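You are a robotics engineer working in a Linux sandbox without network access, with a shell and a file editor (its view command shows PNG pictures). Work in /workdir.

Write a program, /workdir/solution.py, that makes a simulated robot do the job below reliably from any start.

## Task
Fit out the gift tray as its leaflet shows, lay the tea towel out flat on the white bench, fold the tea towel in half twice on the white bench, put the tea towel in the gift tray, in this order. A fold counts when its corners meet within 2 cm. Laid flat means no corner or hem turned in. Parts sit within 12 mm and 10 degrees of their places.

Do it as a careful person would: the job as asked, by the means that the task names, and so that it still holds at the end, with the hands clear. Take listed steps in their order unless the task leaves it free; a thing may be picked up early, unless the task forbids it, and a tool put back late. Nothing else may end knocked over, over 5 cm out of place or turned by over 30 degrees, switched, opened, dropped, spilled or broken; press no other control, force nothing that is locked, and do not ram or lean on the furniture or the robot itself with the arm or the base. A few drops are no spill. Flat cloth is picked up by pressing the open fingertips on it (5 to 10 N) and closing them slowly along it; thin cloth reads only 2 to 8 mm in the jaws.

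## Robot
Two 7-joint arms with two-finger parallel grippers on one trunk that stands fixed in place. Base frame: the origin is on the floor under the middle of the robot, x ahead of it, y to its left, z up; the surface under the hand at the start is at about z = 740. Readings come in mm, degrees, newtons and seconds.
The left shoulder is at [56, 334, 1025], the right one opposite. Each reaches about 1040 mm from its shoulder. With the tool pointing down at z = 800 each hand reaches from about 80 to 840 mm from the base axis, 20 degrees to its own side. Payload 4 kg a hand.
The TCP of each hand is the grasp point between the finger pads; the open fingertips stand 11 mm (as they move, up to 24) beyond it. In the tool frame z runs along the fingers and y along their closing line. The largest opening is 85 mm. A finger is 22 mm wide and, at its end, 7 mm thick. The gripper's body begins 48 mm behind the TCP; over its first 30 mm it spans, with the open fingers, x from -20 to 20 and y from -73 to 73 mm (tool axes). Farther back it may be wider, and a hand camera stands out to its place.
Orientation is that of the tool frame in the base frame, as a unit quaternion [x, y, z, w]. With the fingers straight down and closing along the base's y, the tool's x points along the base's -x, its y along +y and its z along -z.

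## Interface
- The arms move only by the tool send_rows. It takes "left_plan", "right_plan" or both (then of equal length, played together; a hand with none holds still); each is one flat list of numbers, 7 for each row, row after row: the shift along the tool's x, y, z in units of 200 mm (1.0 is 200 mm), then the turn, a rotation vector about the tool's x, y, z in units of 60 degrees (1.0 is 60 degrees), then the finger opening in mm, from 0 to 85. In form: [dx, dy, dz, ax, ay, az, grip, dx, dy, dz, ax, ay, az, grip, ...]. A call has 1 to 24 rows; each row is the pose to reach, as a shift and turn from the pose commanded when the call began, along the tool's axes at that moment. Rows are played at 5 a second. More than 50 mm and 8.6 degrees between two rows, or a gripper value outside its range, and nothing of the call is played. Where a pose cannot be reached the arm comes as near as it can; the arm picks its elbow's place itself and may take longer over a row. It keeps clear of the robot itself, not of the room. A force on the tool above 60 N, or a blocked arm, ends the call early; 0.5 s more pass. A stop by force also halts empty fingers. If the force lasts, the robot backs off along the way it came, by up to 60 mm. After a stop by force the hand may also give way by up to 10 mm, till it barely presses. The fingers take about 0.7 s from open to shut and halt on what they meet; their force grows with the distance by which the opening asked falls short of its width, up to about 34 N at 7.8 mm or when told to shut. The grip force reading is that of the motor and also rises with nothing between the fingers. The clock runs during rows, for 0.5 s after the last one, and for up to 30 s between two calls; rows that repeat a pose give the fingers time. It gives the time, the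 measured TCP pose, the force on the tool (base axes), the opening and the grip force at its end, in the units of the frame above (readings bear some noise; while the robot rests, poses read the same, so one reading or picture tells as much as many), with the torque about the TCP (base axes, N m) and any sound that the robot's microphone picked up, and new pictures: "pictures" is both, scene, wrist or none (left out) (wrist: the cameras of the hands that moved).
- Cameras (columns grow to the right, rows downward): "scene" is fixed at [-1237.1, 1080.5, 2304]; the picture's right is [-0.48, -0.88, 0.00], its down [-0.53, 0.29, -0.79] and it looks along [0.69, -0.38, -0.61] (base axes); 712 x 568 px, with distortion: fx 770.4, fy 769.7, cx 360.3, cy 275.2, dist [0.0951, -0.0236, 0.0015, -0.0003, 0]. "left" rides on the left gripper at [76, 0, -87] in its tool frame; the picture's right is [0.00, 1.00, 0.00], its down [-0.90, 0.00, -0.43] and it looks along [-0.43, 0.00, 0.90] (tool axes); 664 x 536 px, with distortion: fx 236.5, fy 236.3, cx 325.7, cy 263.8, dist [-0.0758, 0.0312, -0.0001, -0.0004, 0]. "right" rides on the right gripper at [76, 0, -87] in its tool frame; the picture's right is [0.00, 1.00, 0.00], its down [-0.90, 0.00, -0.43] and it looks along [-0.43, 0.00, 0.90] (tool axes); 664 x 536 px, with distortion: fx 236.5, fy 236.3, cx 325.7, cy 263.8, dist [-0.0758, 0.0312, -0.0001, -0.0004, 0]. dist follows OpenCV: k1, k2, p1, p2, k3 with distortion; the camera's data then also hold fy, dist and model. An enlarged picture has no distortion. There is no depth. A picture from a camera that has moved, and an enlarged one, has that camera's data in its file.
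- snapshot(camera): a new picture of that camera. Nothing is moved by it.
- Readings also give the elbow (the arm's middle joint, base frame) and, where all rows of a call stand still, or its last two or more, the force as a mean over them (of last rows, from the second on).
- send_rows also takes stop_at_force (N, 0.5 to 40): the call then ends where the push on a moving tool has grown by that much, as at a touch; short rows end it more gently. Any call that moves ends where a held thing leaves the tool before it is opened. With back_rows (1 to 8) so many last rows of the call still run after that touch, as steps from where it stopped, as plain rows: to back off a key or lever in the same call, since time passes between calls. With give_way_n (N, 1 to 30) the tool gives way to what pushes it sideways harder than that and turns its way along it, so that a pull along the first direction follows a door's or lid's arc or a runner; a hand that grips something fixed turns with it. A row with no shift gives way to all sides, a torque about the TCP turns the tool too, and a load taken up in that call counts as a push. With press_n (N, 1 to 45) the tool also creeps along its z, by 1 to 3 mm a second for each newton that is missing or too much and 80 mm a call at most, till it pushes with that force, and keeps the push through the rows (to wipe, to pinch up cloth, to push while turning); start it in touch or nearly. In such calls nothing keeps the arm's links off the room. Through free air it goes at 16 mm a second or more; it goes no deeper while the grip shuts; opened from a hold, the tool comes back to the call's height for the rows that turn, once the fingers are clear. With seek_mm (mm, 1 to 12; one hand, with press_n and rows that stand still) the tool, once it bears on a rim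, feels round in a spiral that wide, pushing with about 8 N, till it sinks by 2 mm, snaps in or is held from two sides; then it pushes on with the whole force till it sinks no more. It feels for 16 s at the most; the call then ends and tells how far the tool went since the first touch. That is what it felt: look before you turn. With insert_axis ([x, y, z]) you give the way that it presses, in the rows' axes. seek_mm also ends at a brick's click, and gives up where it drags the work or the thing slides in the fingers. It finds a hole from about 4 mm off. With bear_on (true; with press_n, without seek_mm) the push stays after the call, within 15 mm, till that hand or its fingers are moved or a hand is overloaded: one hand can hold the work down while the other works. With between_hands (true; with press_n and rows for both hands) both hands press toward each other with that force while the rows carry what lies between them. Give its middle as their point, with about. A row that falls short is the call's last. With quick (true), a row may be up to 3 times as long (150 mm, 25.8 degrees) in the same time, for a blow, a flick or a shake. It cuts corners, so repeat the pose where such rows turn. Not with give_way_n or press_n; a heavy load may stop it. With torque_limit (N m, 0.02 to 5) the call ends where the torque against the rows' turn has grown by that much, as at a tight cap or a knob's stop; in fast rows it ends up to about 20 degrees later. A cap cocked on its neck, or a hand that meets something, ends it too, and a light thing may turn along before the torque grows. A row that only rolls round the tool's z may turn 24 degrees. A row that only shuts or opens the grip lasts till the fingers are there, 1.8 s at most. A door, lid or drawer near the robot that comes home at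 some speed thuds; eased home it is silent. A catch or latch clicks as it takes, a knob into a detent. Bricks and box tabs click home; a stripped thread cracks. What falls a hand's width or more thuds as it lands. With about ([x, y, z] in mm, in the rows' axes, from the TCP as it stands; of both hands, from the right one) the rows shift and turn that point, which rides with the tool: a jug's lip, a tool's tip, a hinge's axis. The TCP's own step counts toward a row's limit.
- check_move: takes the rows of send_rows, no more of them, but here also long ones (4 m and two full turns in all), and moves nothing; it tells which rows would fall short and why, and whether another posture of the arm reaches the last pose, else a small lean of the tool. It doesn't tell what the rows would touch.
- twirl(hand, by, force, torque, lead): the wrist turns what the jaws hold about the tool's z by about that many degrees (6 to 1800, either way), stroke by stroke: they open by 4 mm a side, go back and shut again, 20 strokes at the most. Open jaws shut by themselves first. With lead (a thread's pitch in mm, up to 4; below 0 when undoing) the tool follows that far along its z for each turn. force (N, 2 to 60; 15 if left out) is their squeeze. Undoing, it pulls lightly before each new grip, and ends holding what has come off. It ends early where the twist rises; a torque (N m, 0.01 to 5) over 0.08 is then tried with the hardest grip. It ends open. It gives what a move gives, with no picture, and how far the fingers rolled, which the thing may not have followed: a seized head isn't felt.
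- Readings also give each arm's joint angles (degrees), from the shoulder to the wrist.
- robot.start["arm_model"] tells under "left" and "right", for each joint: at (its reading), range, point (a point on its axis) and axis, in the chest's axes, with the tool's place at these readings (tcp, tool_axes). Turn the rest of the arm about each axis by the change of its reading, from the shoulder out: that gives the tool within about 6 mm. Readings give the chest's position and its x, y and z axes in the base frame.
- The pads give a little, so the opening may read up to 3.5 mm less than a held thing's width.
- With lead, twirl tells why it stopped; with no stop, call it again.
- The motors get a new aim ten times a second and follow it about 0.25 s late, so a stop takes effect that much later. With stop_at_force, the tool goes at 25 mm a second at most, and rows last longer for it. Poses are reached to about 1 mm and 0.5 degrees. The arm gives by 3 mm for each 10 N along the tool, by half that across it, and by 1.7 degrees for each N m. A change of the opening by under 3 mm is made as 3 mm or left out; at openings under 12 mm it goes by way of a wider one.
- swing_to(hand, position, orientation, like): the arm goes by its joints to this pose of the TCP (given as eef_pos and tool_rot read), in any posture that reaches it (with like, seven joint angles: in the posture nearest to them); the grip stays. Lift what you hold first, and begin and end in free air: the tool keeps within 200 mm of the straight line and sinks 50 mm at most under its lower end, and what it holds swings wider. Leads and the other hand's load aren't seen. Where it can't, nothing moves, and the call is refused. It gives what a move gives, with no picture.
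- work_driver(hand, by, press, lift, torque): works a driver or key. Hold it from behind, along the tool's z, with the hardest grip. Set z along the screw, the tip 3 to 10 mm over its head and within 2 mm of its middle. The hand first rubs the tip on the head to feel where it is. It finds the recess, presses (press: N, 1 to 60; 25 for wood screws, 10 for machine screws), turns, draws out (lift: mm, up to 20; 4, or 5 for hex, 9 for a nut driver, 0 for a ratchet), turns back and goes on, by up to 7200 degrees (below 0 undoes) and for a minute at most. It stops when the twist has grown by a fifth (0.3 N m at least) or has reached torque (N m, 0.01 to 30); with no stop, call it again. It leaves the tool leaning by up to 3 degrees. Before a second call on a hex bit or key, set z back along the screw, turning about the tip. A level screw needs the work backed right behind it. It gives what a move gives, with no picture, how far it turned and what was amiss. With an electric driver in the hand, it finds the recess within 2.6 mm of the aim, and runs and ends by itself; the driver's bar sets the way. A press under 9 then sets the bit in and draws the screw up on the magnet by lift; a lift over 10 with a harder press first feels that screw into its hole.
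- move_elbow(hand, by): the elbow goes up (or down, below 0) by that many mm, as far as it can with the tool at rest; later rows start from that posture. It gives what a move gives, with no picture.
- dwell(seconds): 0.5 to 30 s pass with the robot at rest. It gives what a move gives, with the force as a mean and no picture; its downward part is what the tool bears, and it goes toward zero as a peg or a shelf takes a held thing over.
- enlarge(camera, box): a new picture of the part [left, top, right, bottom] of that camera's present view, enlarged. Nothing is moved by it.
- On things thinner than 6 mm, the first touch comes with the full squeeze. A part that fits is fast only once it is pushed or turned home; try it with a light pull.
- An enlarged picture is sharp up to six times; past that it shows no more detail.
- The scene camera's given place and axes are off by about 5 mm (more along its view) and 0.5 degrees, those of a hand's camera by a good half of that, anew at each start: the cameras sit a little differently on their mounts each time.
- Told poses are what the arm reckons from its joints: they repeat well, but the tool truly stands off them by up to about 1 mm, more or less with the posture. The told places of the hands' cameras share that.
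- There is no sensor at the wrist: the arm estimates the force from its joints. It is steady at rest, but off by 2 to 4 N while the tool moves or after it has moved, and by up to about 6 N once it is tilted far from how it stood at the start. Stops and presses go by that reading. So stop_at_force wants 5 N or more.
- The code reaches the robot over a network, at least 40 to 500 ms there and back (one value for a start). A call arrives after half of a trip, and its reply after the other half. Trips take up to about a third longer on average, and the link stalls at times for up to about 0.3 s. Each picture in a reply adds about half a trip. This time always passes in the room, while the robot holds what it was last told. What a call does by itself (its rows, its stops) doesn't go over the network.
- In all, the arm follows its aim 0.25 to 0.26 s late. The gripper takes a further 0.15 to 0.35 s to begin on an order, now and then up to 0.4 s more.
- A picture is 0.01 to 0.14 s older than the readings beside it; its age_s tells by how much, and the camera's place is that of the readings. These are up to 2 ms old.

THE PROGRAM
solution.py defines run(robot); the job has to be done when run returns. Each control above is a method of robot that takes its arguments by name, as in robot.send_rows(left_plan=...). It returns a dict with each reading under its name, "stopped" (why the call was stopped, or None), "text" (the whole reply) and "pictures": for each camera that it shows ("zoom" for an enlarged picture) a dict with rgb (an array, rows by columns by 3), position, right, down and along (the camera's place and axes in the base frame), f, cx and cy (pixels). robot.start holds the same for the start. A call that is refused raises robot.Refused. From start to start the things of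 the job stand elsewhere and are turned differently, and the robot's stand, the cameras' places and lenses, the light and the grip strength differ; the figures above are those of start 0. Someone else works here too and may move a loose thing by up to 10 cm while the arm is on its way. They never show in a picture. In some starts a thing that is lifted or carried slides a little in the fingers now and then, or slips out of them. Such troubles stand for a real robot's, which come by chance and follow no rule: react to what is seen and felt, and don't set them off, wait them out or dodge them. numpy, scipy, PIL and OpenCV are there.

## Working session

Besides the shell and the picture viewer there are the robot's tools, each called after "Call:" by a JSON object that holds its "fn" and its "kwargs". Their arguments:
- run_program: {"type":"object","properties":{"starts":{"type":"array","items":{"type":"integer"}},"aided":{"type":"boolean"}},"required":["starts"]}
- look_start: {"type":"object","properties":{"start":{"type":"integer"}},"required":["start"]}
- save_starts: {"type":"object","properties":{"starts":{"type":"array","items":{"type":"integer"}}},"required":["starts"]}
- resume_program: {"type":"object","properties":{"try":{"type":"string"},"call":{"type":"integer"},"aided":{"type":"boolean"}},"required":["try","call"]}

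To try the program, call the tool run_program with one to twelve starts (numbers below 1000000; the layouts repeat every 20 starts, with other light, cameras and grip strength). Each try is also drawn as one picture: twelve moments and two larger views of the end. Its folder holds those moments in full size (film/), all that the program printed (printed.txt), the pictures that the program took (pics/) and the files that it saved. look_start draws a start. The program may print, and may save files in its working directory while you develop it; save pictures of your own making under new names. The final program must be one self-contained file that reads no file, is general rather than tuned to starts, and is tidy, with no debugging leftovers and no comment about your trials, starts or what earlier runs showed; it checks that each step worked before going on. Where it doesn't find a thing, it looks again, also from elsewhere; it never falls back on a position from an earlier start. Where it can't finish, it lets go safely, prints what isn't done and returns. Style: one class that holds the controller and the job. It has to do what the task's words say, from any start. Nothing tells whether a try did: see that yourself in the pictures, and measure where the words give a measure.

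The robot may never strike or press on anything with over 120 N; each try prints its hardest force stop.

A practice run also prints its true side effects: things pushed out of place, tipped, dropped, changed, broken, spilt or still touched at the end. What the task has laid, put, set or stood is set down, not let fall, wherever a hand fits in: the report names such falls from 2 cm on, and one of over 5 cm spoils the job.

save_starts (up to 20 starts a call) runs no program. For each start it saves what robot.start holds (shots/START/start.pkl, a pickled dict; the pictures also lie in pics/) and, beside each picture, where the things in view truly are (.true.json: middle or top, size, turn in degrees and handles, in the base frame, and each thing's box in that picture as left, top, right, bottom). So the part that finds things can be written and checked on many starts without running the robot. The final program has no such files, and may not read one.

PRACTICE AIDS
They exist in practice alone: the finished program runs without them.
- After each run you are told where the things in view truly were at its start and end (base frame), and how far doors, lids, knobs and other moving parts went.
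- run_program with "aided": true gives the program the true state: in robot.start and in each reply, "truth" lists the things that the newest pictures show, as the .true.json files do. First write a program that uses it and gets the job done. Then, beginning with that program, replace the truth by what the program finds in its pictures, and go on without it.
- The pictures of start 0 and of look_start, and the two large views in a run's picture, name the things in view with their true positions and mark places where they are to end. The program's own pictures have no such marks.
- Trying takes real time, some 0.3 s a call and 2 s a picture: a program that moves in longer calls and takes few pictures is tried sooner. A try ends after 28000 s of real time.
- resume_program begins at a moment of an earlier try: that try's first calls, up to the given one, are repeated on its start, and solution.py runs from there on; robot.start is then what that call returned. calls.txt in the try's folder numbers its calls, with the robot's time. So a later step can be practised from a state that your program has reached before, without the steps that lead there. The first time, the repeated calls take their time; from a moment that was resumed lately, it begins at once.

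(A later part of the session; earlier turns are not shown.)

View /workdir/v/m.png

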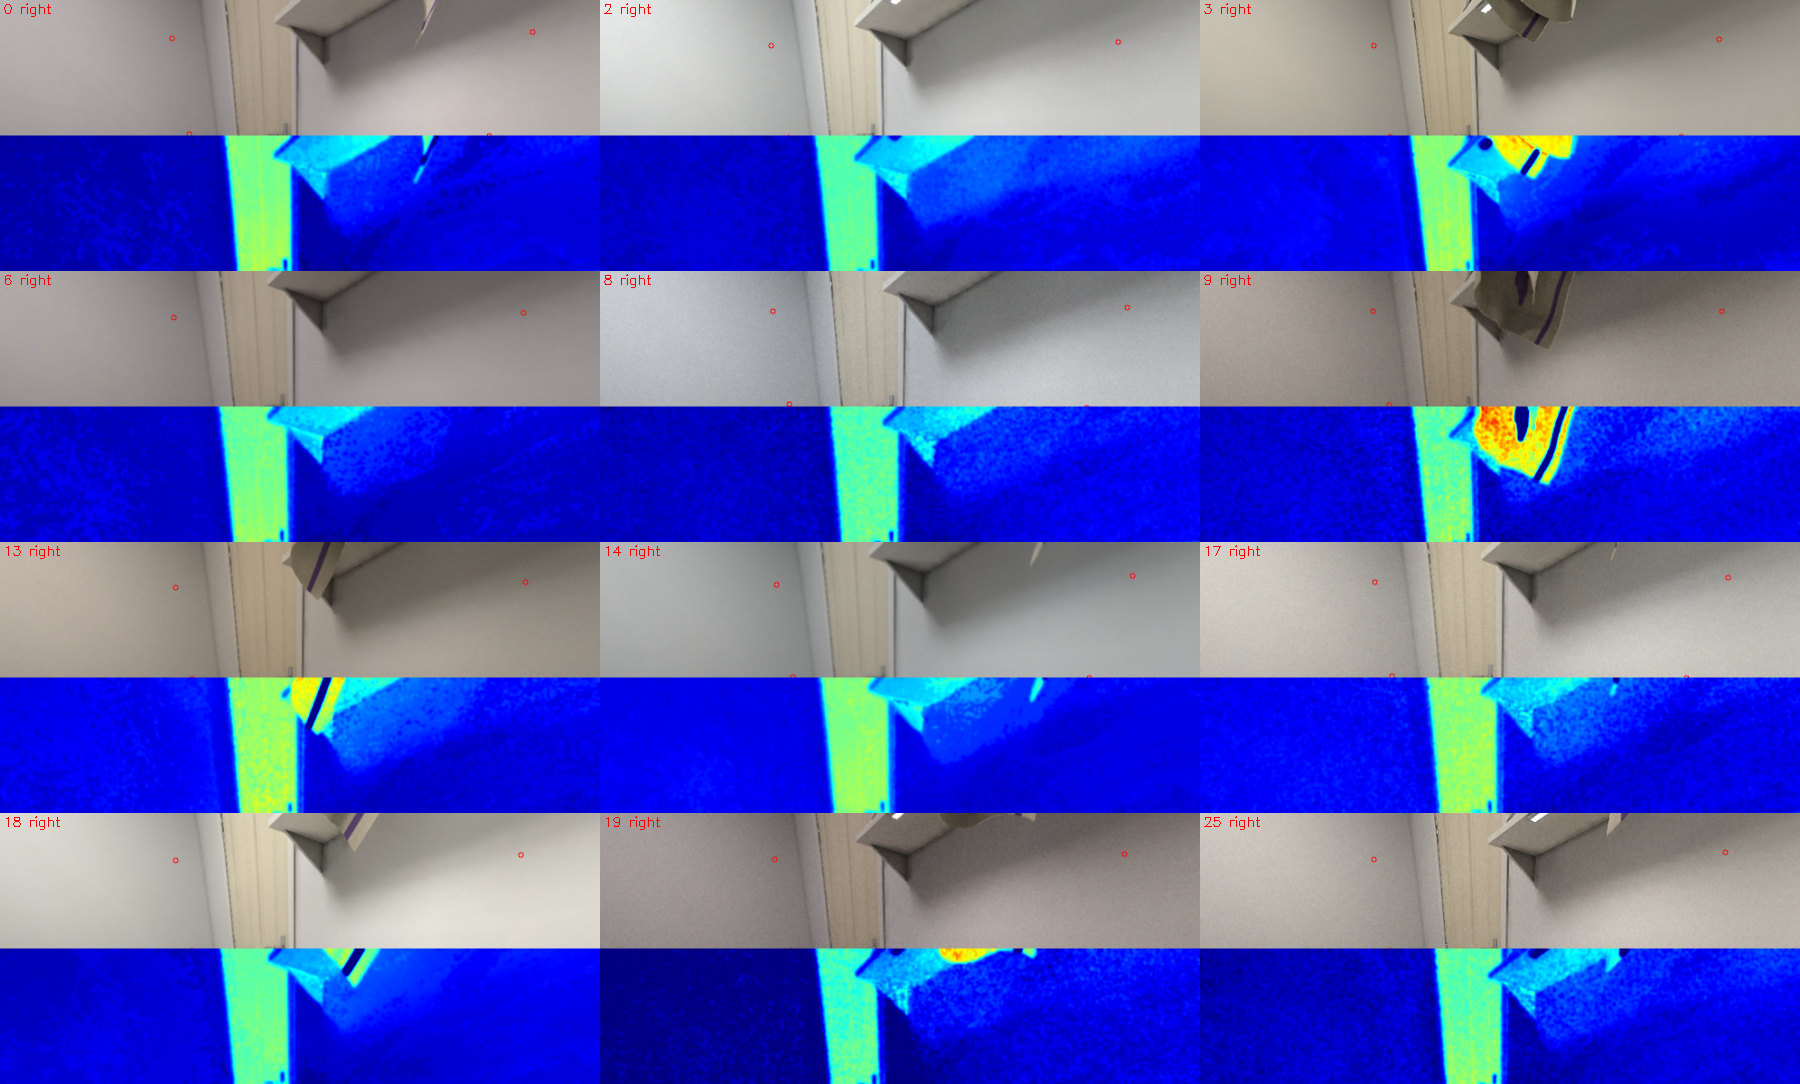

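```bash
cd /workdir/dev; ls; wc -l p/*.py f7.py dbg.py; cat mk.sh; cat p/0head.py
```

```text
base.py
cam.py
caps.py
dbg.py
e1.py
e10.py
e11.py
e12.py
e13.py
e14.py
e15.py
e16.py
e17.py
e18.py
e19.py
e2.py
e20.py
e21.py
e3.py
e4.py
e5.py
e6.py
e7.py
e8.py
e9.py
f1.py
f2.py
f3.py
f4.py
f5.py
f6.py
f7.py
fake.py
job.py
kin.py
last.sh
lk.py
lk0.py
mk.sh
mont.py
orth.py
p
p043
p048
sim.py
sol043.py
t1.py
t10.py
t11.py
t12.py
t13.py
t14.py
t15.py
t16.py
t17.py
t18.py
t19.py
t2.py
t20.py
t21.py
t22.py
t23.py
t24.py
t3.py
t30.py
t31.py
t32.py
t33.py
t34.py
t35.py
t36.py
t37.py
t38.py
t4.py
t5.py
t6.py
t7.py
t8.py
t9.py
vis.py
  466 p/0head.py
  108 p/1move.py
  196 p/2tray.py
  345 p/3towel.py
   61 f7.py
   78 dbg.py
 1254 total
#!/bin/bash
cd /workdir/dev; cat p/[0-8]*.py dbg.py "$@" > ../solution.py; python3 -c "compile(open('../solution.py').read(),'s','exec')"
"""Fits out the gift tray, then spreads the tea towel, folds it twice and lays it in the tray.

Lengths are in mm and angles in degrees, in the robot's base frame.
"""
import cv2
import numpy as np
from scipy import ndimage
from scipy.optimize import least_squares
from scipy.spatial import cKDTree
from scipy.spatial.transform import Rotation

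UP = np.array([0.0, 0.0, 1.0])
HANDS = ('left', 'right')
SIDE, OTHER = {'left': 1, 'right': -1}, {'left': 'right', 'right': 'left'}
SHOULDER = {'left': np.array([60.0, 330.0, 1025.0]), 'right': np.array([60.0, -330.0, 1025.0])}
UPPER_ARM, FOREARM, HAND = 421.0, 314.0, 310.0
TIP = 23.5
CAMERA = np.array([76.0, 0.0, -87.0])
VIEW, WIDE, CLOSE, BROAD = (160, 0, 500, 290), (180, 0, 664, 290), (190, 20, 470, 290), (120, 0, 532, 290)

BENCH = 740.0
TRAY, TRAY_FLOOR, RIM, SLOT = 264.0, 744.0, 770.0, 70.0
DIVIDER, PART_HEIGHT, BOX_WIDTH, PART_TOP = 263.0, 42.0, 50.0, 787.0
# The leaflet's boxes in its order: length, place along the narrow bay, and where the bay has room to lower it.
BOXES = {'pink': (110.0, 76.0, (55.0, 102.5)), 'blue': (75.0, -17.5, (-40.0, 102.5)), 'yellow': (65.0, -92.0, (-90.0, 104.0))}
BOX_ROW = 104.5
TOWEL, STRIPE = (313.0, 433.0), 18.0
# For each hand: where the towel hangs from it, its joints there, and the bearing and joints of the hand that reaches for it.
HANGING = {'left': ((520, 330), (-75, 30, -140, 75, 75, 85, 50), 55, (55, 30, 0, 130, 0, -70, 0)),
           'right': ((520, 200), (49, 15, 0, 50, 0, 40, 90), -65, (-90, 62, -65, 113, -35, 58, 125))}
EYE, HIGHEST = 1005.0, 1525.0
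FACING = {'left': 120.0, 'right': 270.0}
# Warmth and greenness against the white bench.
HUE = {'pink': (0.03, -0.11), 'blue': (-0.22, -0.02), 'yellow': (0.24, 0.075)}


class Stuck(Exception):
    """A step can't be finished."""


def vec(*parts):
    return np.hstack(parts).astype(float)


def unit(v):
    return np.asarray(v, float) / max(np.linalg.norm(v), 1e-9)


def heading(degrees):
    return vec(np.cos(np.radians(degrees)), np.sin(np.radians(degrees)))


def bearing(v):
    return np.degrees(np.arctan2(v[1], v[0]))


def wrapped(angle, middle=0.0, period=360.0):
    return middle + (angle - middle + period / 2) % period - period / 2


def turned(vector):
    return Rotation.from_rotvec(vector, degrees=True).as_matrix()


def downward(yaw, lean=0.0, roll=0.0):
    """Tool axes for fingers pointing down; lean tips them about their closing line, roll along it."""
    return Rotation.from_euler('ZYX', [yaw, 180 - lean, roll], degrees=True).as_matrix()


def pose(tip, yaw, lean=0.0, roll=0.0):
    """Tool pose that puts the shut fingertips at tip."""
    axes = downward(yaw, lean, roll)
    return vec(tip) - TIP * axes[:, 2], axes


def camera_pose(place, z, yaw):
    return vec(place, z) - downward(yaw) @ CAMERA, downward(yaw)


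def level(at, way, back=0.0):
    """Pose with the fingers level and the camera above them, that far short of at."""
    return at - back * vec(heading(way), 0), downward(180 + way, -90)


PARKED = {'left': pose((350, 680, 1050), 180), 'right': pose((420, -340, 1000), 180)}


def posture(hand, at, axes):
    """Where wrist and elbow are, from the shoulder, with the elbow as high as it goes."""
    wrist = at - HAND * axes[:, 2] - SHOULDER[hand]
    line, span = unit(wrist), np.clip(np.linalg.norm(wrist), 200, 730)
    foot = (UPPER_ARM ** 2 - FOREARM ** 2 + span ** 2) / (2 * span)
    return wrist, foot * line + np.sqrt(UPPER_ARM ** 2 - foot ** 2) * unit(UP - line[2] * line)


def strain(hand, at, axes, reach=685):
    """How far a pose lies outside of what the arm reaches at ease with its elbow up; 0 inside."""
    wrist, elbow = posture(hand, at, axes)
    span, bend = np.linalg.norm(wrist), np.degrees(np.arccos(np.clip(unit(wrist - elbow) @ axes[:, 2], -1, 1)))
    return abs(span - np.clip(span, 285, reach)) + max(0, 70 - elbow[:2] @ unit(wrist[:2])) / 3 + 2 * max(0, bend - 104)


def twist(hand, at, axes):
    """How far the wrist is turned from the middle of its range."""
    return wrapped(bearing((axes[0, 0] - axes[1, 1], axes[1, 0] + axes[0, 1])) - bearing(at - SHOULDER[hand]))


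def turn_between(hand, start, goal):
    """The turn about the vertical, the way round that the wrist can go, and the tilt left over in the tool's axes."""
    yaw = np.subtract(*[bearing(at - SHOULDER[hand]) + twist(hand, at, axes) for at, axes, _ in (goal, start)])
    yaw = wrapped(yaw) if abs(wrapped(yaw)) < 45 else yaw
    return yaw, Rotation.from_matrix(start[1].T @ turned(-yaw * UP) @ goal[1]).as_rotvec(degrees=True)


def reaching(hand, tip, yaw, roll=0.0, pivot=None):
    """Like pose, but tilted about the tip or a pivot, to or from the shoulder, by as little as the arm needs."""
    at, axes = pose(tip, yaw, 0, roll)
    pivot = vec(tip if pivot is None else pivot)
    hinge = vec(heading(bearing(at - SHOULDER[hand]) - 90), 0)
    tried = []
    for tilt in sorted(range(-50, 71), key=abs):
        tilted = pivot + turned(tilt * hinge) @ (at - pivot), turned(tilt * hinge) @ axes
        tried.append((strain(hand, *tilted), tilted))
        if not tried[-1][0]:
            break
    return min(tried, key=lambda entry: entry[0])[1]


def hull(opening):
    """The hand's outermost points in the tool's frame: fingertips, knuckles, body and camera."""
    rings = ((0, 11, opening / 2 + 7, 21), (0, 14, opening / 2 + 24, -22), (0, 20, opening / 2 + 38, -48), (76, 22, 26, -72))
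    return np.array([(middle + i * x, j * y, z) for middle, x, y, z in rings for i in (-1, 1) for j in (-1, 1)])


def scooping(hand, edge, opening):
    """Pose, rolled far over, that puts the outer edge of the lower fingertip at edge."""
    axes = downward(180, 0, 50)
    beyond = np.interp(opening, (0, 20, 40, 60), (TIP, 22.8, 21, 17.7))
    return edge - beyond * axes[:, 2] + np.sign(axes[2, 1]) * (opening / 2 + 7) * axes[:, 1], axes, opening


def lift(points, z):
    return np.concatenate([points, np.broadcast_to(z, points.shape[:-1])[..., None]], -1)


def raster(centre, half, step):
    """Places on a grid round centre, x along the rows and y along the columns."""
    lines = [c + np.arange(-h, h + 1e-6, step) for c, h in zip(centre, np.broadcast_to(half, 2))]
    return np.stack(np.meshgrid(*lines, indexing='ij'), -1)


def project(pic, points):
    rays = points - pic['position']
    depth = np.maximum(rays @ pic['along'], 1e-3)
    x, y = rays @ pic['right'] / depth, rays @ pic['down'] / depth
    if 'dist' in pic:
        k1, k2, p1, p2, k3 = pic['dist']
        r2 = np.minimum(x * x + y * y, 4.0)
        scale = 1 + k1 * r2 + k2 * r2 ** 2 + k3 * r2 ** 3
        x, y = x * scale + 2 * p1 * x * y + p2 * (r2 + 2 * x * x), y * scale + p1 * (r2 + 2 * y * y) + 2 * p2 * x * y
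    return np.stack([pic['f'] * x + pic['cx'], pic.get('fy', pic['f']) * y + pic['cy']], -1)


def sample(pic, places, z):
    """The picture's colours at a 2-D array of places; nan where they are out of view or behind the fingers."""
    uv = project(pic, lift(places, z)).astype(np.float32)
    rgb = cv2.remap(pic['rgb'].astype(np.float32), uv[..., 0], uv[..., 1], cv2.INTER_LINEAR)
    rows, columns = pic['rgb'].shape[:2]
    fingers = VIEW[3] if 'dist' in pic else rows - 1
    rgb[(uv < 0).any(-1) | (uv[..., 0] > columns - 1) | (uv[..., 1] > fingers)] = np.nan
    return rgb


def tints(pic, places, z, blur=0):
    """Warmth, greenness and lightness, as log ratios to the bench."""
    rgb = sample(pic, places, z)
    logs, clipped = np.log(rgb + 4) - pic['white'], rgb > 252
    least = np.where(clipped, logs, -np.inf).max(-1, keepdims=True)
    sound = np.where(clipped, -np.inf, logs).max(-1, keepdims=True)
    logs = np.where(clipped, np.maximum(logs, np.where(np.isfinite(sound), sound, least)), logs)
    tint = np.float32(logs @ np.array([[1, -0.5, 1 / 3], [0, 1, 1 / 3], [-1, -0.5, 1 / 3]]))
    return cv2.GaussianBlur(tint, (0, 0), blur) if blur else tint


def bench_colour(pic):
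    """The logarithms of the commonest bright colour in a wide view."""
    rgb = cv2.GaussianBlur(sample(pic, raster(pic['position'][:2], 450, 4), BENCH), (0, 0), 0.8).reshape(-1, 3)
    rgb = rgb[np.isfinite(rgb[:, 0])]
    level = np.percentile(rgb.mean(1), 70)
    logs = np.log(rgb[(rgb.mean(1) > 0.72 * level) & (rgb.max(1) <= max(250, np.percentile(rgb.max(1), 40)))] + 4)
    hues = logs - logs.mean(1, keepdims=True)
    white = np.median(hues, 0)
    for radius in (0.045, 0.03, 0.018, 0.018):
        away = np.linalg.norm(hues - white, axis=1)
        white = np.median(hues[away <= max(radius, away.min())], 0)
    return white + np.log(level + 4)


def likeness(tint, name, spread):
    hue = vec(HUE[name])
    depth = np.clip(tint[..., :2] @ hue / (hue @ hue), 1, 1.5)
    away = np.linalg.norm(tint[..., :2] - depth[..., None] * hue, axis=-1) / spread
    return np.nan_to_num(np.exp(-away ** 2) * (tint[..., 2] > -0.8))


def beige(tint):
    return np.nan_to_num(np.clip((tint[..., 0] - 0.035) / 0.06, 0, 1) * (tint[..., 1] > -0.03) * (tint[..., 2] > -0.9))


def purple(tint):
    return (tint[..., 1] < -0.16) & (tint[..., 0] < 0.0)


def green(tint):
    return (tint[..., 1] > 0.17) & (tint[..., 0] < 0.25) & (tint[..., 2] > -1.1)


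def best_rectangle(score, places, size, angles, rim, gap):
    """The rectangle with the most score just inside its outline and the least outside: contrast, centre, angle."""
    step = places[1, 0, 0] - places[0, 0, 0]
    around = raster((0, 0), step * np.ceil((np.hypot(*size) / 2 + rim + gap) / step), step)
    best = (-1.0, None, None)
    for angle in angles:
        out = np.maximum(np.abs(around @ heading(angle)) - size[0] / 2, np.abs(around @ heading(angle + 90)) - size[1] / 2)
        inner, outer = (out <= 0) & (out > -rim), (out > gap) & (out <= gap + rim)
        match = cv2.filter2D(np.float32(score), -1, np.float32(inner / inner.sum() - outer / outer.sum()),
                             borderType=cv2.BORDER_CONSTANT)
        index = np.unravel_index(np.argmax(match), match.shape)
        if match[index] > best[0]:
            best = (float(match[index]), places[index], float(angle))
    return best


def outline(pic, centre, angle, size, z, span, pieces, strength):
    """Rows of x, y and side: where the colour's slope is strongest across each piece of a rectangle's sides."""
    found = []
    across = np.arange(-span - 2, span + 2.01, 0.25)
    for side in range(4):
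        out, along = heading(angle + 90 * side), heading(angle + 90 * side + 90)
        middle = centre + out * size[side % 2] / 2
        cuts = np.linspace(-1, 1, pieces + 1) * (size[1 - side % 2] / 2 - span - 2)
        for a, b in zip(cuts, cuts[1:]):
            places = middle + np.linspace(a, b, 40)[:, None, None] * along + across[:, None] * out
            slope = ndimage.gaussian_filter1d(np.median(tints(pic, places, z), 0), 3, axis=0, order=1)[8:-8]
            if np.isfinite(slope).all() and strength(slope).max() > 1:
                found.append((*(middle + (a + b) / 2 * along + across[8 + np.argmax(strength(slope))] * out), side))
    return np.array(found).reshape(-1, 3)


def misfit(points, sides, angle, size):
    """How far points, given from a rectangle's centre, lie outside their sides."""
    sides = sides.astype(int)
    out = np.array([heading(angle + 90 * side) for side in range(4)])[sides]
    return (points * out).sum(1) - np.asarray(size)[sides % 2] / 2


def corrected(pic, fix):
    """The picture with its camera shifted and turned along its own axes."""
    frame = np.column_stack([pic['right'], pic['down'], pic['along']])
    right, down, along = (frame @ turned(fix[3:])).T
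    return dict(pic, position=pic['position'] + frame @ fix[:3], right=right, down=down, along=along)


def fit_rim(pic, centre, angle, whole):
    """Fits the inner edge of the tray's rim, all of it or only round the wide bay: centre, angle, edge points."""
    start = vec(centre, angle)
    for span in (16, 7, 3):
        points = outline(pic, centre, angle, (TRAY, TRAY), RIM, span, 6,
                         lambda slope: -slope[:, 0] * slope[:, 2].clip(0) / 4e-5)
        if not whole:
            points = points[(points[:, :2] - centre) @ heading(angle + 90) < SLOT - 15]

        def errors(x):
            return vec(misfit(points[:, :2] - x[:2], points[:, 2], x[2], (x[3], x[3])), (x[:3] - start) / 50,
                       (x[3] - TRAY) * (0.02 if whole else 2))
        fit = least_squares(errors, vec(centre, angle, TRAY), loss='cauchy')
        centre, angle = fit.x[:2], fit.x[2]
    return centre, angle, points[np.abs(fit.fun[:-4]) < 1.5]


def calibrate(pics, centre, angle):
    """The camera's error on its mount, from views of the tray's rim at several turns of the hand."""
    rays = []
    for pic in pics:
        centre, angle, points = fit_rim(pic, centre, angle, True)
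        frame = np.column_stack([pic['right'], pic['down'], pic['along']])
        rays.append(((lift(points[:, :2], RIM) - pic['position']) @ frame, points[:, 2]))

    def errors(x):
        parts = [x[:3] / 6, x[3:6] / 0.6]
        for pic, (local, sides) in zip(pics, rays):
            true = corrected(pic, x[:6])
            ways = local @ np.array([true['right'], true['down'], true['along']])
            hits = true['position'] + ways * (RIM - true['position'][2]) / ways[:, 2:]
            parts.append(misfit(hits[:, :2] - x[6:8], sides, x[8], (TRAY, TRAY)))
        return np.concatenate(parts)
    fit = least_squares(errors, vec(np.zeros(6), centre, angle), loss='soft_l1')
    return fit.x[:6], fit.x[6:8], fit.x[8], np.sum(np.abs(fit.fun[6:]) < 1)


def spot_box(pic, colour, places, z, allowed=True):
    tint = tints(pic, places, z, 0.6)
    reach = int(8 / (places[1, 0, 0] - places[0, 0, 0])) | 1
    score = ndimage.grey_closing(likeness(tint, colour, 0.085), reach) * allowed
    return best_rectangle(score, places, (BOXES[colour][0], BOX_WIDTH), range(0, 180, 6), 10, 2)


def fit_lid(pic, centre, angle, size, z):
    """Fits a box's top in space: its middle, its axes and the share of its outline that was seen to fit."""
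    seen = size
    for span in (7, 3):
        points = outline(pic, centre, angle, seen, z, span, 4, lambda slope: np.linalg.norm(slope * (4, 6, 1), axis=1) / 0.012)
        fit = least_squares(lambda x: vec(misfit(points[:, :2] - x[:2], points[:, 2], x[2], x[3:]),
                                          (x - vec(centre, angle, seen)) / 30),
                            vec(centre, angle, seen), loss='cauchy')
        centre, angle, seen = fit.x[:2], fit.x[2], fit.x[3:]
    rays = lift(points[:, :2], z) - pic['position']

    def errors(x):
        axes = Rotation.from_euler('ZYX', x[3:], degrees=True).as_matrix()
        hits = pic['position'] + rays * ((x[:3] - pic['position']) @ axes[:, 2] / (rays @ axes[:, 2]))[:, None]
        return vec(misfit(((hits - x[:3]) @ axes)[:, :2], points[:, 2], 0, size), (x[:3] - vec(centre, z)) / 150, x[4:] / 40)
    fit = least_squares(errors, vec(centre, z, angle, 0, 0), loss='cauchy', f_scale=0.4)
    sides = np.bincount(points[np.abs(fit.fun[:-5]) < 0.8, 2].astype(int), minlength=4)
    return fit.x[:3], Rotation.from_euler('ZYX', fit.x[3:], degrees=True).as_matrix(), sides.sum() / 16 * (sides.min() > 1)


def fit_divider(pic, centre, angle):
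    """Fits the top edge of the standing divider, seen from above: centre, angle and length."""
    along, across = heading(angle), heading(angle + 90)
    s, t = np.arange(-175, 175, 0.5), np.arange(-25, 25.1, 0.25)
    card = purple(tints(pic, centre + s[:, None, None] * along + t[:, None] * across, PART_TOP))
    labels, count = ndimage.label(ndimage.binary_closing(card, np.ones((9, 1))))
    if not count:
        return centre, angle, 0.0
    blob = labels == 1 + np.argmax([rows.stop - rows.start for rows, _ in ndimage.find_objects(labels)])
    rows = np.flatnonzero(blob.any(1))
    middles = blob[rows] @ t / blob[rows].sum(1)
    offset, slope = least_squares(lambda x: x[0] + x[1] * s[rows] - middles, (0, 0), loss='cauchy', f_scale=0.5).x
    middle = (s[rows[0]] + s[rows[-1]]) / 2
    return centre + middle * along + (offset + slope * middle) * across, angle + np.degrees(slope), s[rows[-1]] - s[rows[0]]


def straight_edge(slope):
    """Strength of every straight line across the columns, by its slant and its row in the middle column."""
    slants = np.arange(-0.4, 0.401, 0.01)
    rows, columns = np.indices(slope.shape)
    return slants, np.array([ndimage.map_coordinates(slope, (rows + slant * (columns - columns.mean()), columns), order=1).mean(1)
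                             for slant in slants])


def towel_in(pic, places, allowed, z=BENCH + 3):
    """The places that the towel covers, and the pieces of its stripes, longest first."""
    tint = tints(pic, places, z, 0.8)
    cream, dyed = tint[..., 0] + 0.7 * tint[..., 1], purple(tint) | green(tint)
    # Highlights lose their colour, the bench's cast included.
    peak = np.nan_to_num(np.exp(pic['white'].max() + tint[..., 2] + tint[..., 0] / 2))
    least = 0.04 + np.clip((peak - 215) / 35, 0, 1) * (min(0, np.percentile(cream[peak > np.percentile(peak, 94)], 25)) - 0.012)
    cloth = ((cream > least) & (cream < 0.25) & (tint[..., 2] > -0.8) | dyed) & allowed
    cloth = ndimage.binary_opening(ndimage.binary_fill_holes(ndimage.binary_closing(cloth, iterations=3)), np.ones((4, 4)))
    labels, count = ndimage.label(cloth)
    printed = np.bincount(labels[dyed], minlength=count + 1)[1:]
    if printed.max(initial=0) < 100:
        return np.empty((0, 2)), []
    cloth = labels == 1 + np.argmax(np.bincount(labels.ravel())[1:] * (printed >= 100))
    stripes = purple(tint) & cloth
    leaves = ndimage.distance_transform_edt(stripes) > 5
    labels, count = ndimage.label(ndimage.binary_dilation(stripes & ~ndimage.binary_dilation(leaves, iterations=6), iterations=3))
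    pieces = [places[(labels == k + 1) & stripes] for k in range(count)]
    return places[cloth], sorted(pieces, key=extent, reverse=True)


def hanging_tip(pic, place, way):
    """Where the hanging towel's lowest point shows on the upright plane through place; None if it hangs too high."""
    aside, z = np.moveaxis(raster((0, EYE + 48), (180, 44), 1), -1, 0)
    places = place + aside[..., None] * heading(way + 90)
    tint = tints(pic, places, z, 1.5)
    cream = np.nan_to_num(tint[..., 0] + 0.7 * tint[..., 1])
    labels, _ = ndimage.label(ndimage.binary_opening((cream > np.percentile(cream, 30) + 0.055) | purple(tint) | green(tint), np.ones((3, 3))))
    cloth = np.isin(labels, labels[labels[:, -1] > 0, -1])
    if cloth.sum() < 60:
        return None
    lowest = z[cloth].min()
    lobes, _ = ndimage.label(cloth & (z < lowest + 10))
    return vec(places[lobes == lobes[cloth & (z == lowest)][0]].mean(0), lowest)


def crossing(eyes, points):
    """Where the lines of sight from the eyes through the points meet."""
    across = [np.eye(3) - np.outer(*[unit(point - eye)] * 2) for eye, point in zip(eyes, points)]
    return np.linalg.solve(sum(across), sum(matrix @ eye for matrix, eye in zip(across, eyes)))


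def ends(points):
    """The two points that lie farthest apart, the one with the greater y first."""
    hull = cv2.convexHull(np.float32(points))[:, 0]
    pair = np.unravel_index(np.argmax(np.linalg.norm(hull[:, None] - hull, axis=-1)), (len(hull), len(hull)))
    return sorted(hull[list(pair)].astype(float), key=lambda point: -point[1])


def extent(points):
    return np.linalg.norm(np.subtract(*ends(points)))


def near(points, place, radius):
    return points[np.linalg.norm(points - place, axis=1) < radius]


def stripe_corner(cloth, stripe, end, body=None):
    """The corner at a stripe's end, with the bearings from it along the stripe and across the towel."""
    centre = near(stripe, end, 45).mean(0)
    along = bearing(centre - near(stripe, end, 14).mean(0))
    body = near(cloth, centre, 70).mean(0) - centre if body is None else body
    across = along + 90 * np.sign(heading(along + 90) @ body + 1e-6)
    return centre + (end - centre) @ heading(along) * heading(along) - STRIPE * heading(across), along, across


def hem_corners(cloth, stripe):
    """The corners at both ends of a stripe that runs from left to right, and whether the towel lies beyond it."""
    left, right = ends(stripe)
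    out = heading(bearing(left - right) - 90)
    aside = (near(cloth, (left + right) / 2, 150) - left) @ out
    beyond = np.sum(aside > 30) > np.sum(aside < -30)
    return {hand: stripe_corner(cloth, stripe, end, out if beyond else -out) for hand, end in zip(HANDS, (left, right))}, beyond


def outermost(cloth, stripes, way):
    """The corner that sticks out farthest at that bearing, with the bearings of its hems."""
    point = cloth[np.argmax(cloth @ heading(way))]
    for stripe in stripes:
        for end in ends(stripe):
            if extent(stripe) > 30 and np.linalg.norm(end - point) < 32:
                corner = stripe_corner(cloth, stripe, end)
                if np.linalg.norm(corner[0] - point) < 16:
                    return corner
    inward = bearing(near(cloth, point, 55).mean(0) - point)
    return point, inward - 45, inward + 45


def tips(cloth, stripes):
    """The corners of the towel's outline, the sharpest first."""
    return sorted((outermost(cloth, stripes, way) for way in range(0, 360, 20)), key=lambda corner: len(near(cloth, corner[0], 60)))


def flaw(cloth, stripe):
    """By how much a long hem falls short, in its length or at a corner, of lying out straight."""
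    gaps = [np.linalg.norm(cloth - point, axis=1).min() for point, _, _ in hem_corners(cloth, stripe)[0].values()]
    return max(TOWEL[1] - extent(stripe) - 4, *gaps)


def lies_square(hems):
    """Whether the two stripes lie as they do on a flat towel, along the bench."""
    (a, b), (c, d) = map(ends, hems)
    widths = np.linalg.norm([a - c, b - d], axis=1)
    skew = np.linalg.norm(a - d) - np.linalg.norm(b - c)
    return widths.min() > TOWEL[0] - 2 * STRIPE - 11 and abs(skew) < 16 and abs(bearing(a - b) - 90) < 10


def oblong(cloth):
    """The least rectangle round the cloth: middle, size along x and y, turn, and the widest gap at its corners."""
    turn = wrapped(cv2.minAreaRect(np.float32(cloth))[2], 0, 90)
    axes = np.array([heading(turn), heading(turn + 90)])
    local = cloth @ axes.T
    low, high = np.percentile(local, (0.3, 99.7), axis=0)
    gap = max(np.linalg.norm(local - (x, y), axis=1).min() for x in (low[0], high[0]) for y in (low[1], high[1]))
    return (low + high) / 2 @ axes, high - low, turn, gap
```

```bash
cd /workdir/dev; cat p/1move.py; cat dbg.py; cat f7.py
```

```text
class GiftJob:
    """Controls the two arms and does the job."""

    def __init__(self, robot):
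        self.robot = robot
        self.at, self.axes, self.white, self.yaw = {}, {}, {}, {}
        self.read(robot.start)
        self.grip = {hand: min(85.0, self.width(hand)) for hand in HANDS}
        self.fix = {hand: np.zeros(6) for hand in HANDS}
        self.tray, self.skew = None, 0.0
        self.edge = self.side = self.board = self.foot = None

    # Moving

    def read(self, reply):
        self.reply = reply
        for hand in HANDS:
            self.at[hand] = vec(reply[hand + '_eef_pos'])
            self.axes[hand] = Rotation.from_quat(reply[hand + '_tool_rot']).as_matrix()
        return reply

    def tip(self, hand):
        return self.at[hand] + TIP * self.axes[hand][:, 2]

    def width(self, hand):
        return self.reply[hand + '_grip_width']

    def shifted(self, hand, shift, grip=None):
        return self.at[hand] + shift, self.axes[hand], self.grip[hand] if grip is None else grip

    def play(self, paths, **options):
        """Sends rows of (position, axes, opening) for each hand; tells whether all of them were played."""
        count = max(len(path) for path in paths.values())
        paths = {hand: list(path) + [path[-1]] * (count - len(path)) for hand, path in paths.items()}
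        for first in range(0, count, 24):
            plans = {}
            for hand, path in paths.items():
                rows, back = [], self.axes[hand].T
                for at, axes, grip in path[first:first + 24]:
                    turn = Rotation.from_matrix(back @ axes).as_rotvec(degrees=True)
                    rows += [*(back @ (at - self.at[hand]) / 200), *(turn / 60), grip]
                    self.grip[hand] = grip
                plans[hand + '_plan'] = [float(value) for value in rows]
            if self.read(self.robot.send_rows(pictures='none', **plans, **options))['stopped']:
                return False
            last = min(first + 23, count - 1)
            if 'press_n' not in options and any(np.linalg.norm(self.at[h] - paths[h][last][0]) > 12 for h in paths):
                return False
        return True

    def move(self, ways, step=42.0, rest=0, **options):
        """Moves the hands together along straight lines through their (position, axes[, opening]) waypoints."""
        highest = SHOULDER['right'][2] + posture('right', self.at['right'], self.axes['right'])[1][2]
        if 'right' in ways and self.axes['right'][2, 2] < -0.7 and self.reply['right_elbow'][2] < highest - 45:
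            self.read(self.robot.move_elbow(hand='right', by=float(highest - self.reply['right_elbow'][2])))
        paths = {hand: [] for hand in ways}
        now = {hand: self.shifted(hand, 0) for hand in ways}
        for k in range(max(len(way) for way in ways.values())):
            goal = {hand: (*way[min(k, len(way) - 1)], now[hand][2])[:3] for hand, way in ways.items()}
            turns = {hand: turn_between(hand, now[hand], goal[hand]) for hand in ways}
            count = 1 + int(max(max(np.linalg.norm(goal[hand][0] - now[hand][0]) / step,
                                    (abs(yaw) + np.linalg.norm(tilt)) / 7.5) for hand, (yaw, tilt) in turns.items()))
            for hand, (yaw, tilt) in turns.items():
                at, axes, _ = now[hand]
                paths[hand] += [(at + s * (goal[hand][0] - at), turned(s * yaw * UP) @ axes @ turned(s * tilt), goal[hand][2])
                                for s in np.linspace(0, 1, count + 1)[1:]]
            now = goal
        return self.play({hand: path + path[-1:] * rest for hand, path in paths.items()}, **options)

    def go(self, hand, *waypoints, **options):
        return self.move({hand: waypoints}, **options)

    def swing(self, hand, at, axes, like=None):
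        """Goes to a pose by the joints, into the posture like that or else the one with the elbow up."""
        if like is None:
            like = vec(SIDE[hand] * -bearing(at - SHOULDER[hand]), 20, 0, 90, 0, 70, SIDE[hand] * -twist(hand, at, axes))
            like += vec(-25, 5, -40, 10, 15, 0, -15) * (hand == 'left')
        try:
            self.read(self.robot.swing_to(hand=hand, position=at.tolist(), like=vec(like).tolist(),
                                          orientation=Rotation.from_matrix(axes).as_quat().tolist()))
        except self.robot.Refused:
            return self.go(hand, (at, axes))
        return np.linalg.norm(self.at[hand] - at) < 8

    def let_go(self, hand, opening):
        self.go(hand, *[self.shifted(hand, 0, opening)] * 2, self.shifted(hand, 80 * UP))

    # Looking

    def picture(self, hand, box=None):
        reply = self.robot.enlarge(camera=hand, box=list(box)) if box else self.robot.snapshot(camera=hand)
        pic = corrected(reply['pictures']['zoom' if box else hand], self.fix[hand])
        if hand not in self.white:
            self.white[hand] = bench_colour(pic)
        return dict(pic, white=self.white[hand])

    def view(self, place, z, yaw=180, box=None, hand='left'):
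        """Takes a picture with that hand's camera above place, and puts right an arm that has got into a twist."""
        at, axes = camera_pose(place, z, yaw)
        goal = reaching(hand, at + TIP * axes[:, 2], yaw, pivot=vec(place, BENCH))
        rise = max(0, min(z - 110, 890) - self.tip(hand)[2])
        arrived = self.go(hand, self.shifted(hand, UP * rise), (*goal, 85), rest=1)
        joints = self.reply[hand + '_joint angles']
        if z > 1000 and not (arrived and abs(joints[0]) < 110 and joints[1] > 5 and -100 < joints[2] < 25 + 45 * (hand == 'right')):
            self.swing(hand, *goal)
        return self.picture(hand, box)

import pickle, time, sys
np.set_printoptions(precision=1, suppress=True, linewidth=200)
LOG = open('log.txt', 'w')
_print = print
def print(*a):
    _print(*a, file=LOG, flush=True)
SHORT = {'purple card divider': 'div', 'pink notelet box': 'pink', 'blue seal box': 'blue', 'yellow peg box': 'yellow', 'gift tray': 'tray', 'tea towel': 'towel', 'gift set leaflet': 'leaflet', 'gift parts board': 'board'}
class Spy:
    def __init__(self, robot):
        self.r = robot; self.start = robot.start; self.Refused = robot.Refused; self.truth = {}; self.n = 0; self.tag = ''; self.calls = 0; self.job = None; self.t = 0
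        self.take(robot.start)
    def take(self, r):
        self.t = r.get('t', self.t)
        for t in r.get('truth') or []:
            if 'centre' in t:
                o = self.truth.get(t['name'])
                if o and t['name'] != 'tea towel' and (np.linalg.norm(np.subtract(o['centre'], t['centre'])) > 2.5 or abs(o['tilt'] - t['tilt']) > 2):
                    print('      [%s %s y%d t%d]' % (SHORT.get(t['name']), np.array(t['centre'], int), t['yaw'], t['tilt']))
                self.truth[t['name']] = t
    def __getattr__(self, name):
        f = getattr(self.r, name)
        def call(**k):
            try: r = f(**k)
            except self.Refused as e:
                print('   refused', name, str(e)[:200]); raise
            self.take(r); self.calls += 1
            if time.time() - T0 > LIMIT: print("TIME UP"); raise SystemExit
            if r.get('stopped'): print('   #%d stopped:' % self.calls, r['stopped'][:110].split("; the comm")[0][8:])
            for cam, p in (r.get('pictures') or {}).items():
                self.n += 1
                q = dict(p); q['rgb'] = cv2.imencode('.jpg', np.ascontiguousarray(p['rgb']), [cv2.IMWRITE_JPEG_QUALITY, 98, cv2.IMWRITE_JPEG_SAMPLING_FACTOR, cv2.IMWRITE_JPEG_SAMPLING_FACTOR_444])[1]
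                keep = {a: b for a, b in vars(self.job).items() if a not in ('robot', 'reply')}
                pickle.dump(dict(pic=q, truth=dict(self.truth), tag=self.tag, args=k, job=keep, call=self.calls), open('cap%03d_%s.pkl' % (self.n, self.tag), 'wb'))
            return r
        return call
def brief(x):
    if isinstance(x, (tuple, list)): return '(' + ' '.join(brief(y) for y in x) + ')'
    if isinstance(x, dict): return '{..}' if 'rgb' in x or len(x) > 4 else '{' + ' '.join('%s:%s' % (k[0], brief(v)) for k, v in x.items()) + '}'
    if isinstance(x, np.ndarray): return str(x) if x.size < 5 else 'R(y%.1f t%.0f)' % (bearing(x[:, 0]), np.degrees(np.arccos(min(1, abs(x[2, 2]))))) if x.shape == (3, 3) else str(x.round().astype(int).tolist()) if x.size <= 12 else 'arr'
    if isinstance(x, (float, np.floating)): return '%.1f' % x
    return str(x)[:60]
class Dbg(GiftJob):
    def __init__(self, robot):
        super().__init__(Spy(robot)); self.robot.job = self
    def true(self, name): return self.robot.truth.get(name)
    def picture(self, hand, box=None):
        f = sys._getframe(1)
        while f.f_code.co_name in ('view', '<listcomp>', 'traced', 'overviews'): f = f.f_back
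        self.robot.tag = f.f_code.co_name.replace('_', '')
        return super().picture(hand, box)
    def scene(self, tag):
        self.robot.tag = tag; self.robot.snapshot(camera='scene')
    def show(self, tag, h):
        s = self.reply
        print('#%d' % self.robot.calls, tag, 't', s['t'], h[0], self.tip(h).round(1), 'F', s[h + '_wrist_force'], 'w', s[h + '_grip_width'], 'gf', s[h + '_grasp_force'])
    def play(self, paths, **o):
        ok = super().play(paths, **o)
        if not ok and not self.reply['stopped']:
            for h, p in paths.items(): print('   #%d short' % self.robot.calls, h, self.at[h].round(), 'for', p[-1][0].round(), np.round(self.reply[h + '_joint angles']))
        return ok
    def corners(self):
        t = self.true('tea towel')
        if not t: return
        c = np.array(t['own_corners'])
        print('     true', c.astype(int).tolist(), t['lies_open'], 'top', t['top_z'])
        return c
def trace(*names):
    for n in names:
        def make(n):
            f = getattr(Dbg, n)
            def traced(self, *a, **k):
                r = f(self, *a, **k)
                print('#%d t%d' % (self.robot.calls, self.robot.t), n, brief(a)[:110], '->', brief(r)[:150], *(('tray', self.tray, brief(self.skew)) if n in ('rim_seen', 'survey') else ()))
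                return r
            setattr(Dbg, n, traced)
        make(n)
T0, LIMIT = time.time(), 2400
T0, LIMIT = time.time(), 2700
def pairs(c): return [int(np.linalg.norm(c[i] - c[j])) for i, j in ((0, 1), (3, 2), (0, 3), (1, 2), (0, 2), (1, 3))]
def ints(a): return str(np.array(a).astype(int).tolist()).replace(' ', '')
class T(Dbg):
    fails = 0
    def note(self, e):
        print('#%d !! %s' % (self.robot.calls, e)); self.fails += 1
        if self.fails > 3: raise SystemExit
    def tc(self): return np.array(self.true('tea towel')['own_corners']) - self.spot(0, 0)
    def joints(self, h): return h[0] + ints(self.reply[h + '_joint angles'])
    def look(self, hand='left', leaflet=False):
        cloth, stripes = super().look(hand, leaflet); m, s, a, g = oblong(cloth); t = self.true('tea towel'); c = self.tc()
        print('#%d t%d look%s' % (self.robot.calls, self.robot.t, hand[0]), ints(s), 'a%.0f' % a, ['%d/%d' % (extent(p), flaw(cloth, p)) for p in stripes[:2] if extent(p) > 100], '|', t['lies_open'], ints(c), ints(pairs(c)))
        return cloth, stripes
    def pinch(self, poses):
        r = super().pinch(poses)
        print('#%d   pinch' % self.robot.calls, *['%s %s y%d l%d w%.1f' % (h[0], ints(self.over(h)[:2]), self.yaw[h] % 360, np.degrees(np.arccos(min(1, -self.axes[h][2, 2]))), self.width(h)) for h in poses])
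        return r
    def swing(self, hand, at, axes, like=None):
        r = super().swing(hand, at, axes, like)
        if not r or like is not None and np.abs(np.subtract(like, self.reply[hand + '_joint angles'])).max() > 35: print('      swing', r, self.joints(hand))
        return r
    def lowest_point(self, holder):
        try: p = super().lowest_point(holder)
        except Stuck as e:
            if not self.holding(holder): raise
            p = None
        c = self.tc() + self.spot(0, 0); low = c[np.argmin(c[:, 2])]
        print('#%d t%d  low' % (self.robot.calls, self.robot.t), holder[0], 'z%d' % self.tip(holder)[2], 'err', None if p is None else ints(p - low), ints(c - self.tip(holder)))
        return low if p is None or np.linalg.norm(p - low) > 60 else p
    def take_lowest(self, holder, height):
        r = super().take_lowest(holder, height)
        print('#%d   grab L%d' % (self.robot.calls, r), 'w%.1f' % self.width(OTHER[holder]), self.joints('left'), self.joints('right')); return r
    def stripe_at(self, hand):
        r = super().stripe_at(hand); print('      stripe', hand[0], int(r), self.joints(hand)); return r
    def stretch(self, b):
        a = self.apart(); r = super().stretch(b); print('      stretch %d -> %d' % (a, r)); return r
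    def lay_by_hem(self, way, keeper=None):
        print('      LAY', way, keeper); super().lay_by_hem(way, keeper)
    def towel(self):
        self.measure_bench(); print('bench', int(self.edge), int(self.side), self.board)
        for _ in range(3):
            hems = self.spread(); print('FLAT foot', self.foot * (100, 1))
            try:
                cloth = self.fold_once(hems); print('FOLD1')
                cloth = self.fold_again(cloth); print('FOLD2')
                self.stow(cloth); self.park('right'); self.view_tray(); print('STOWED', pairs(self.tc()), ints(self.tc() + self.spot(0, 0) - vec(self.tray, 744)))
                return
            except Stuck as e:
                self.note(e); self.put_down()
def run(robot):
    j = T(robot)
    try:
        j.survey(); j.fit_in_divider()
        for c in BOXES: j.fit_in_box(c)
    except Stuck as e: print('STUCK', e)
    tr = j.true('gift tray')
    print('END t', j.robot.t, tr['yaw'], *[(SHORT[n], ints(np.array(j.true(n)['centre']) - tr['centre']), j.true(n)['tilt']) for n in list(SHORT)[:4]])
    try: j.towel()
    except Stuck as e: print('STUCK', e)
    except SystemExit: pass
```

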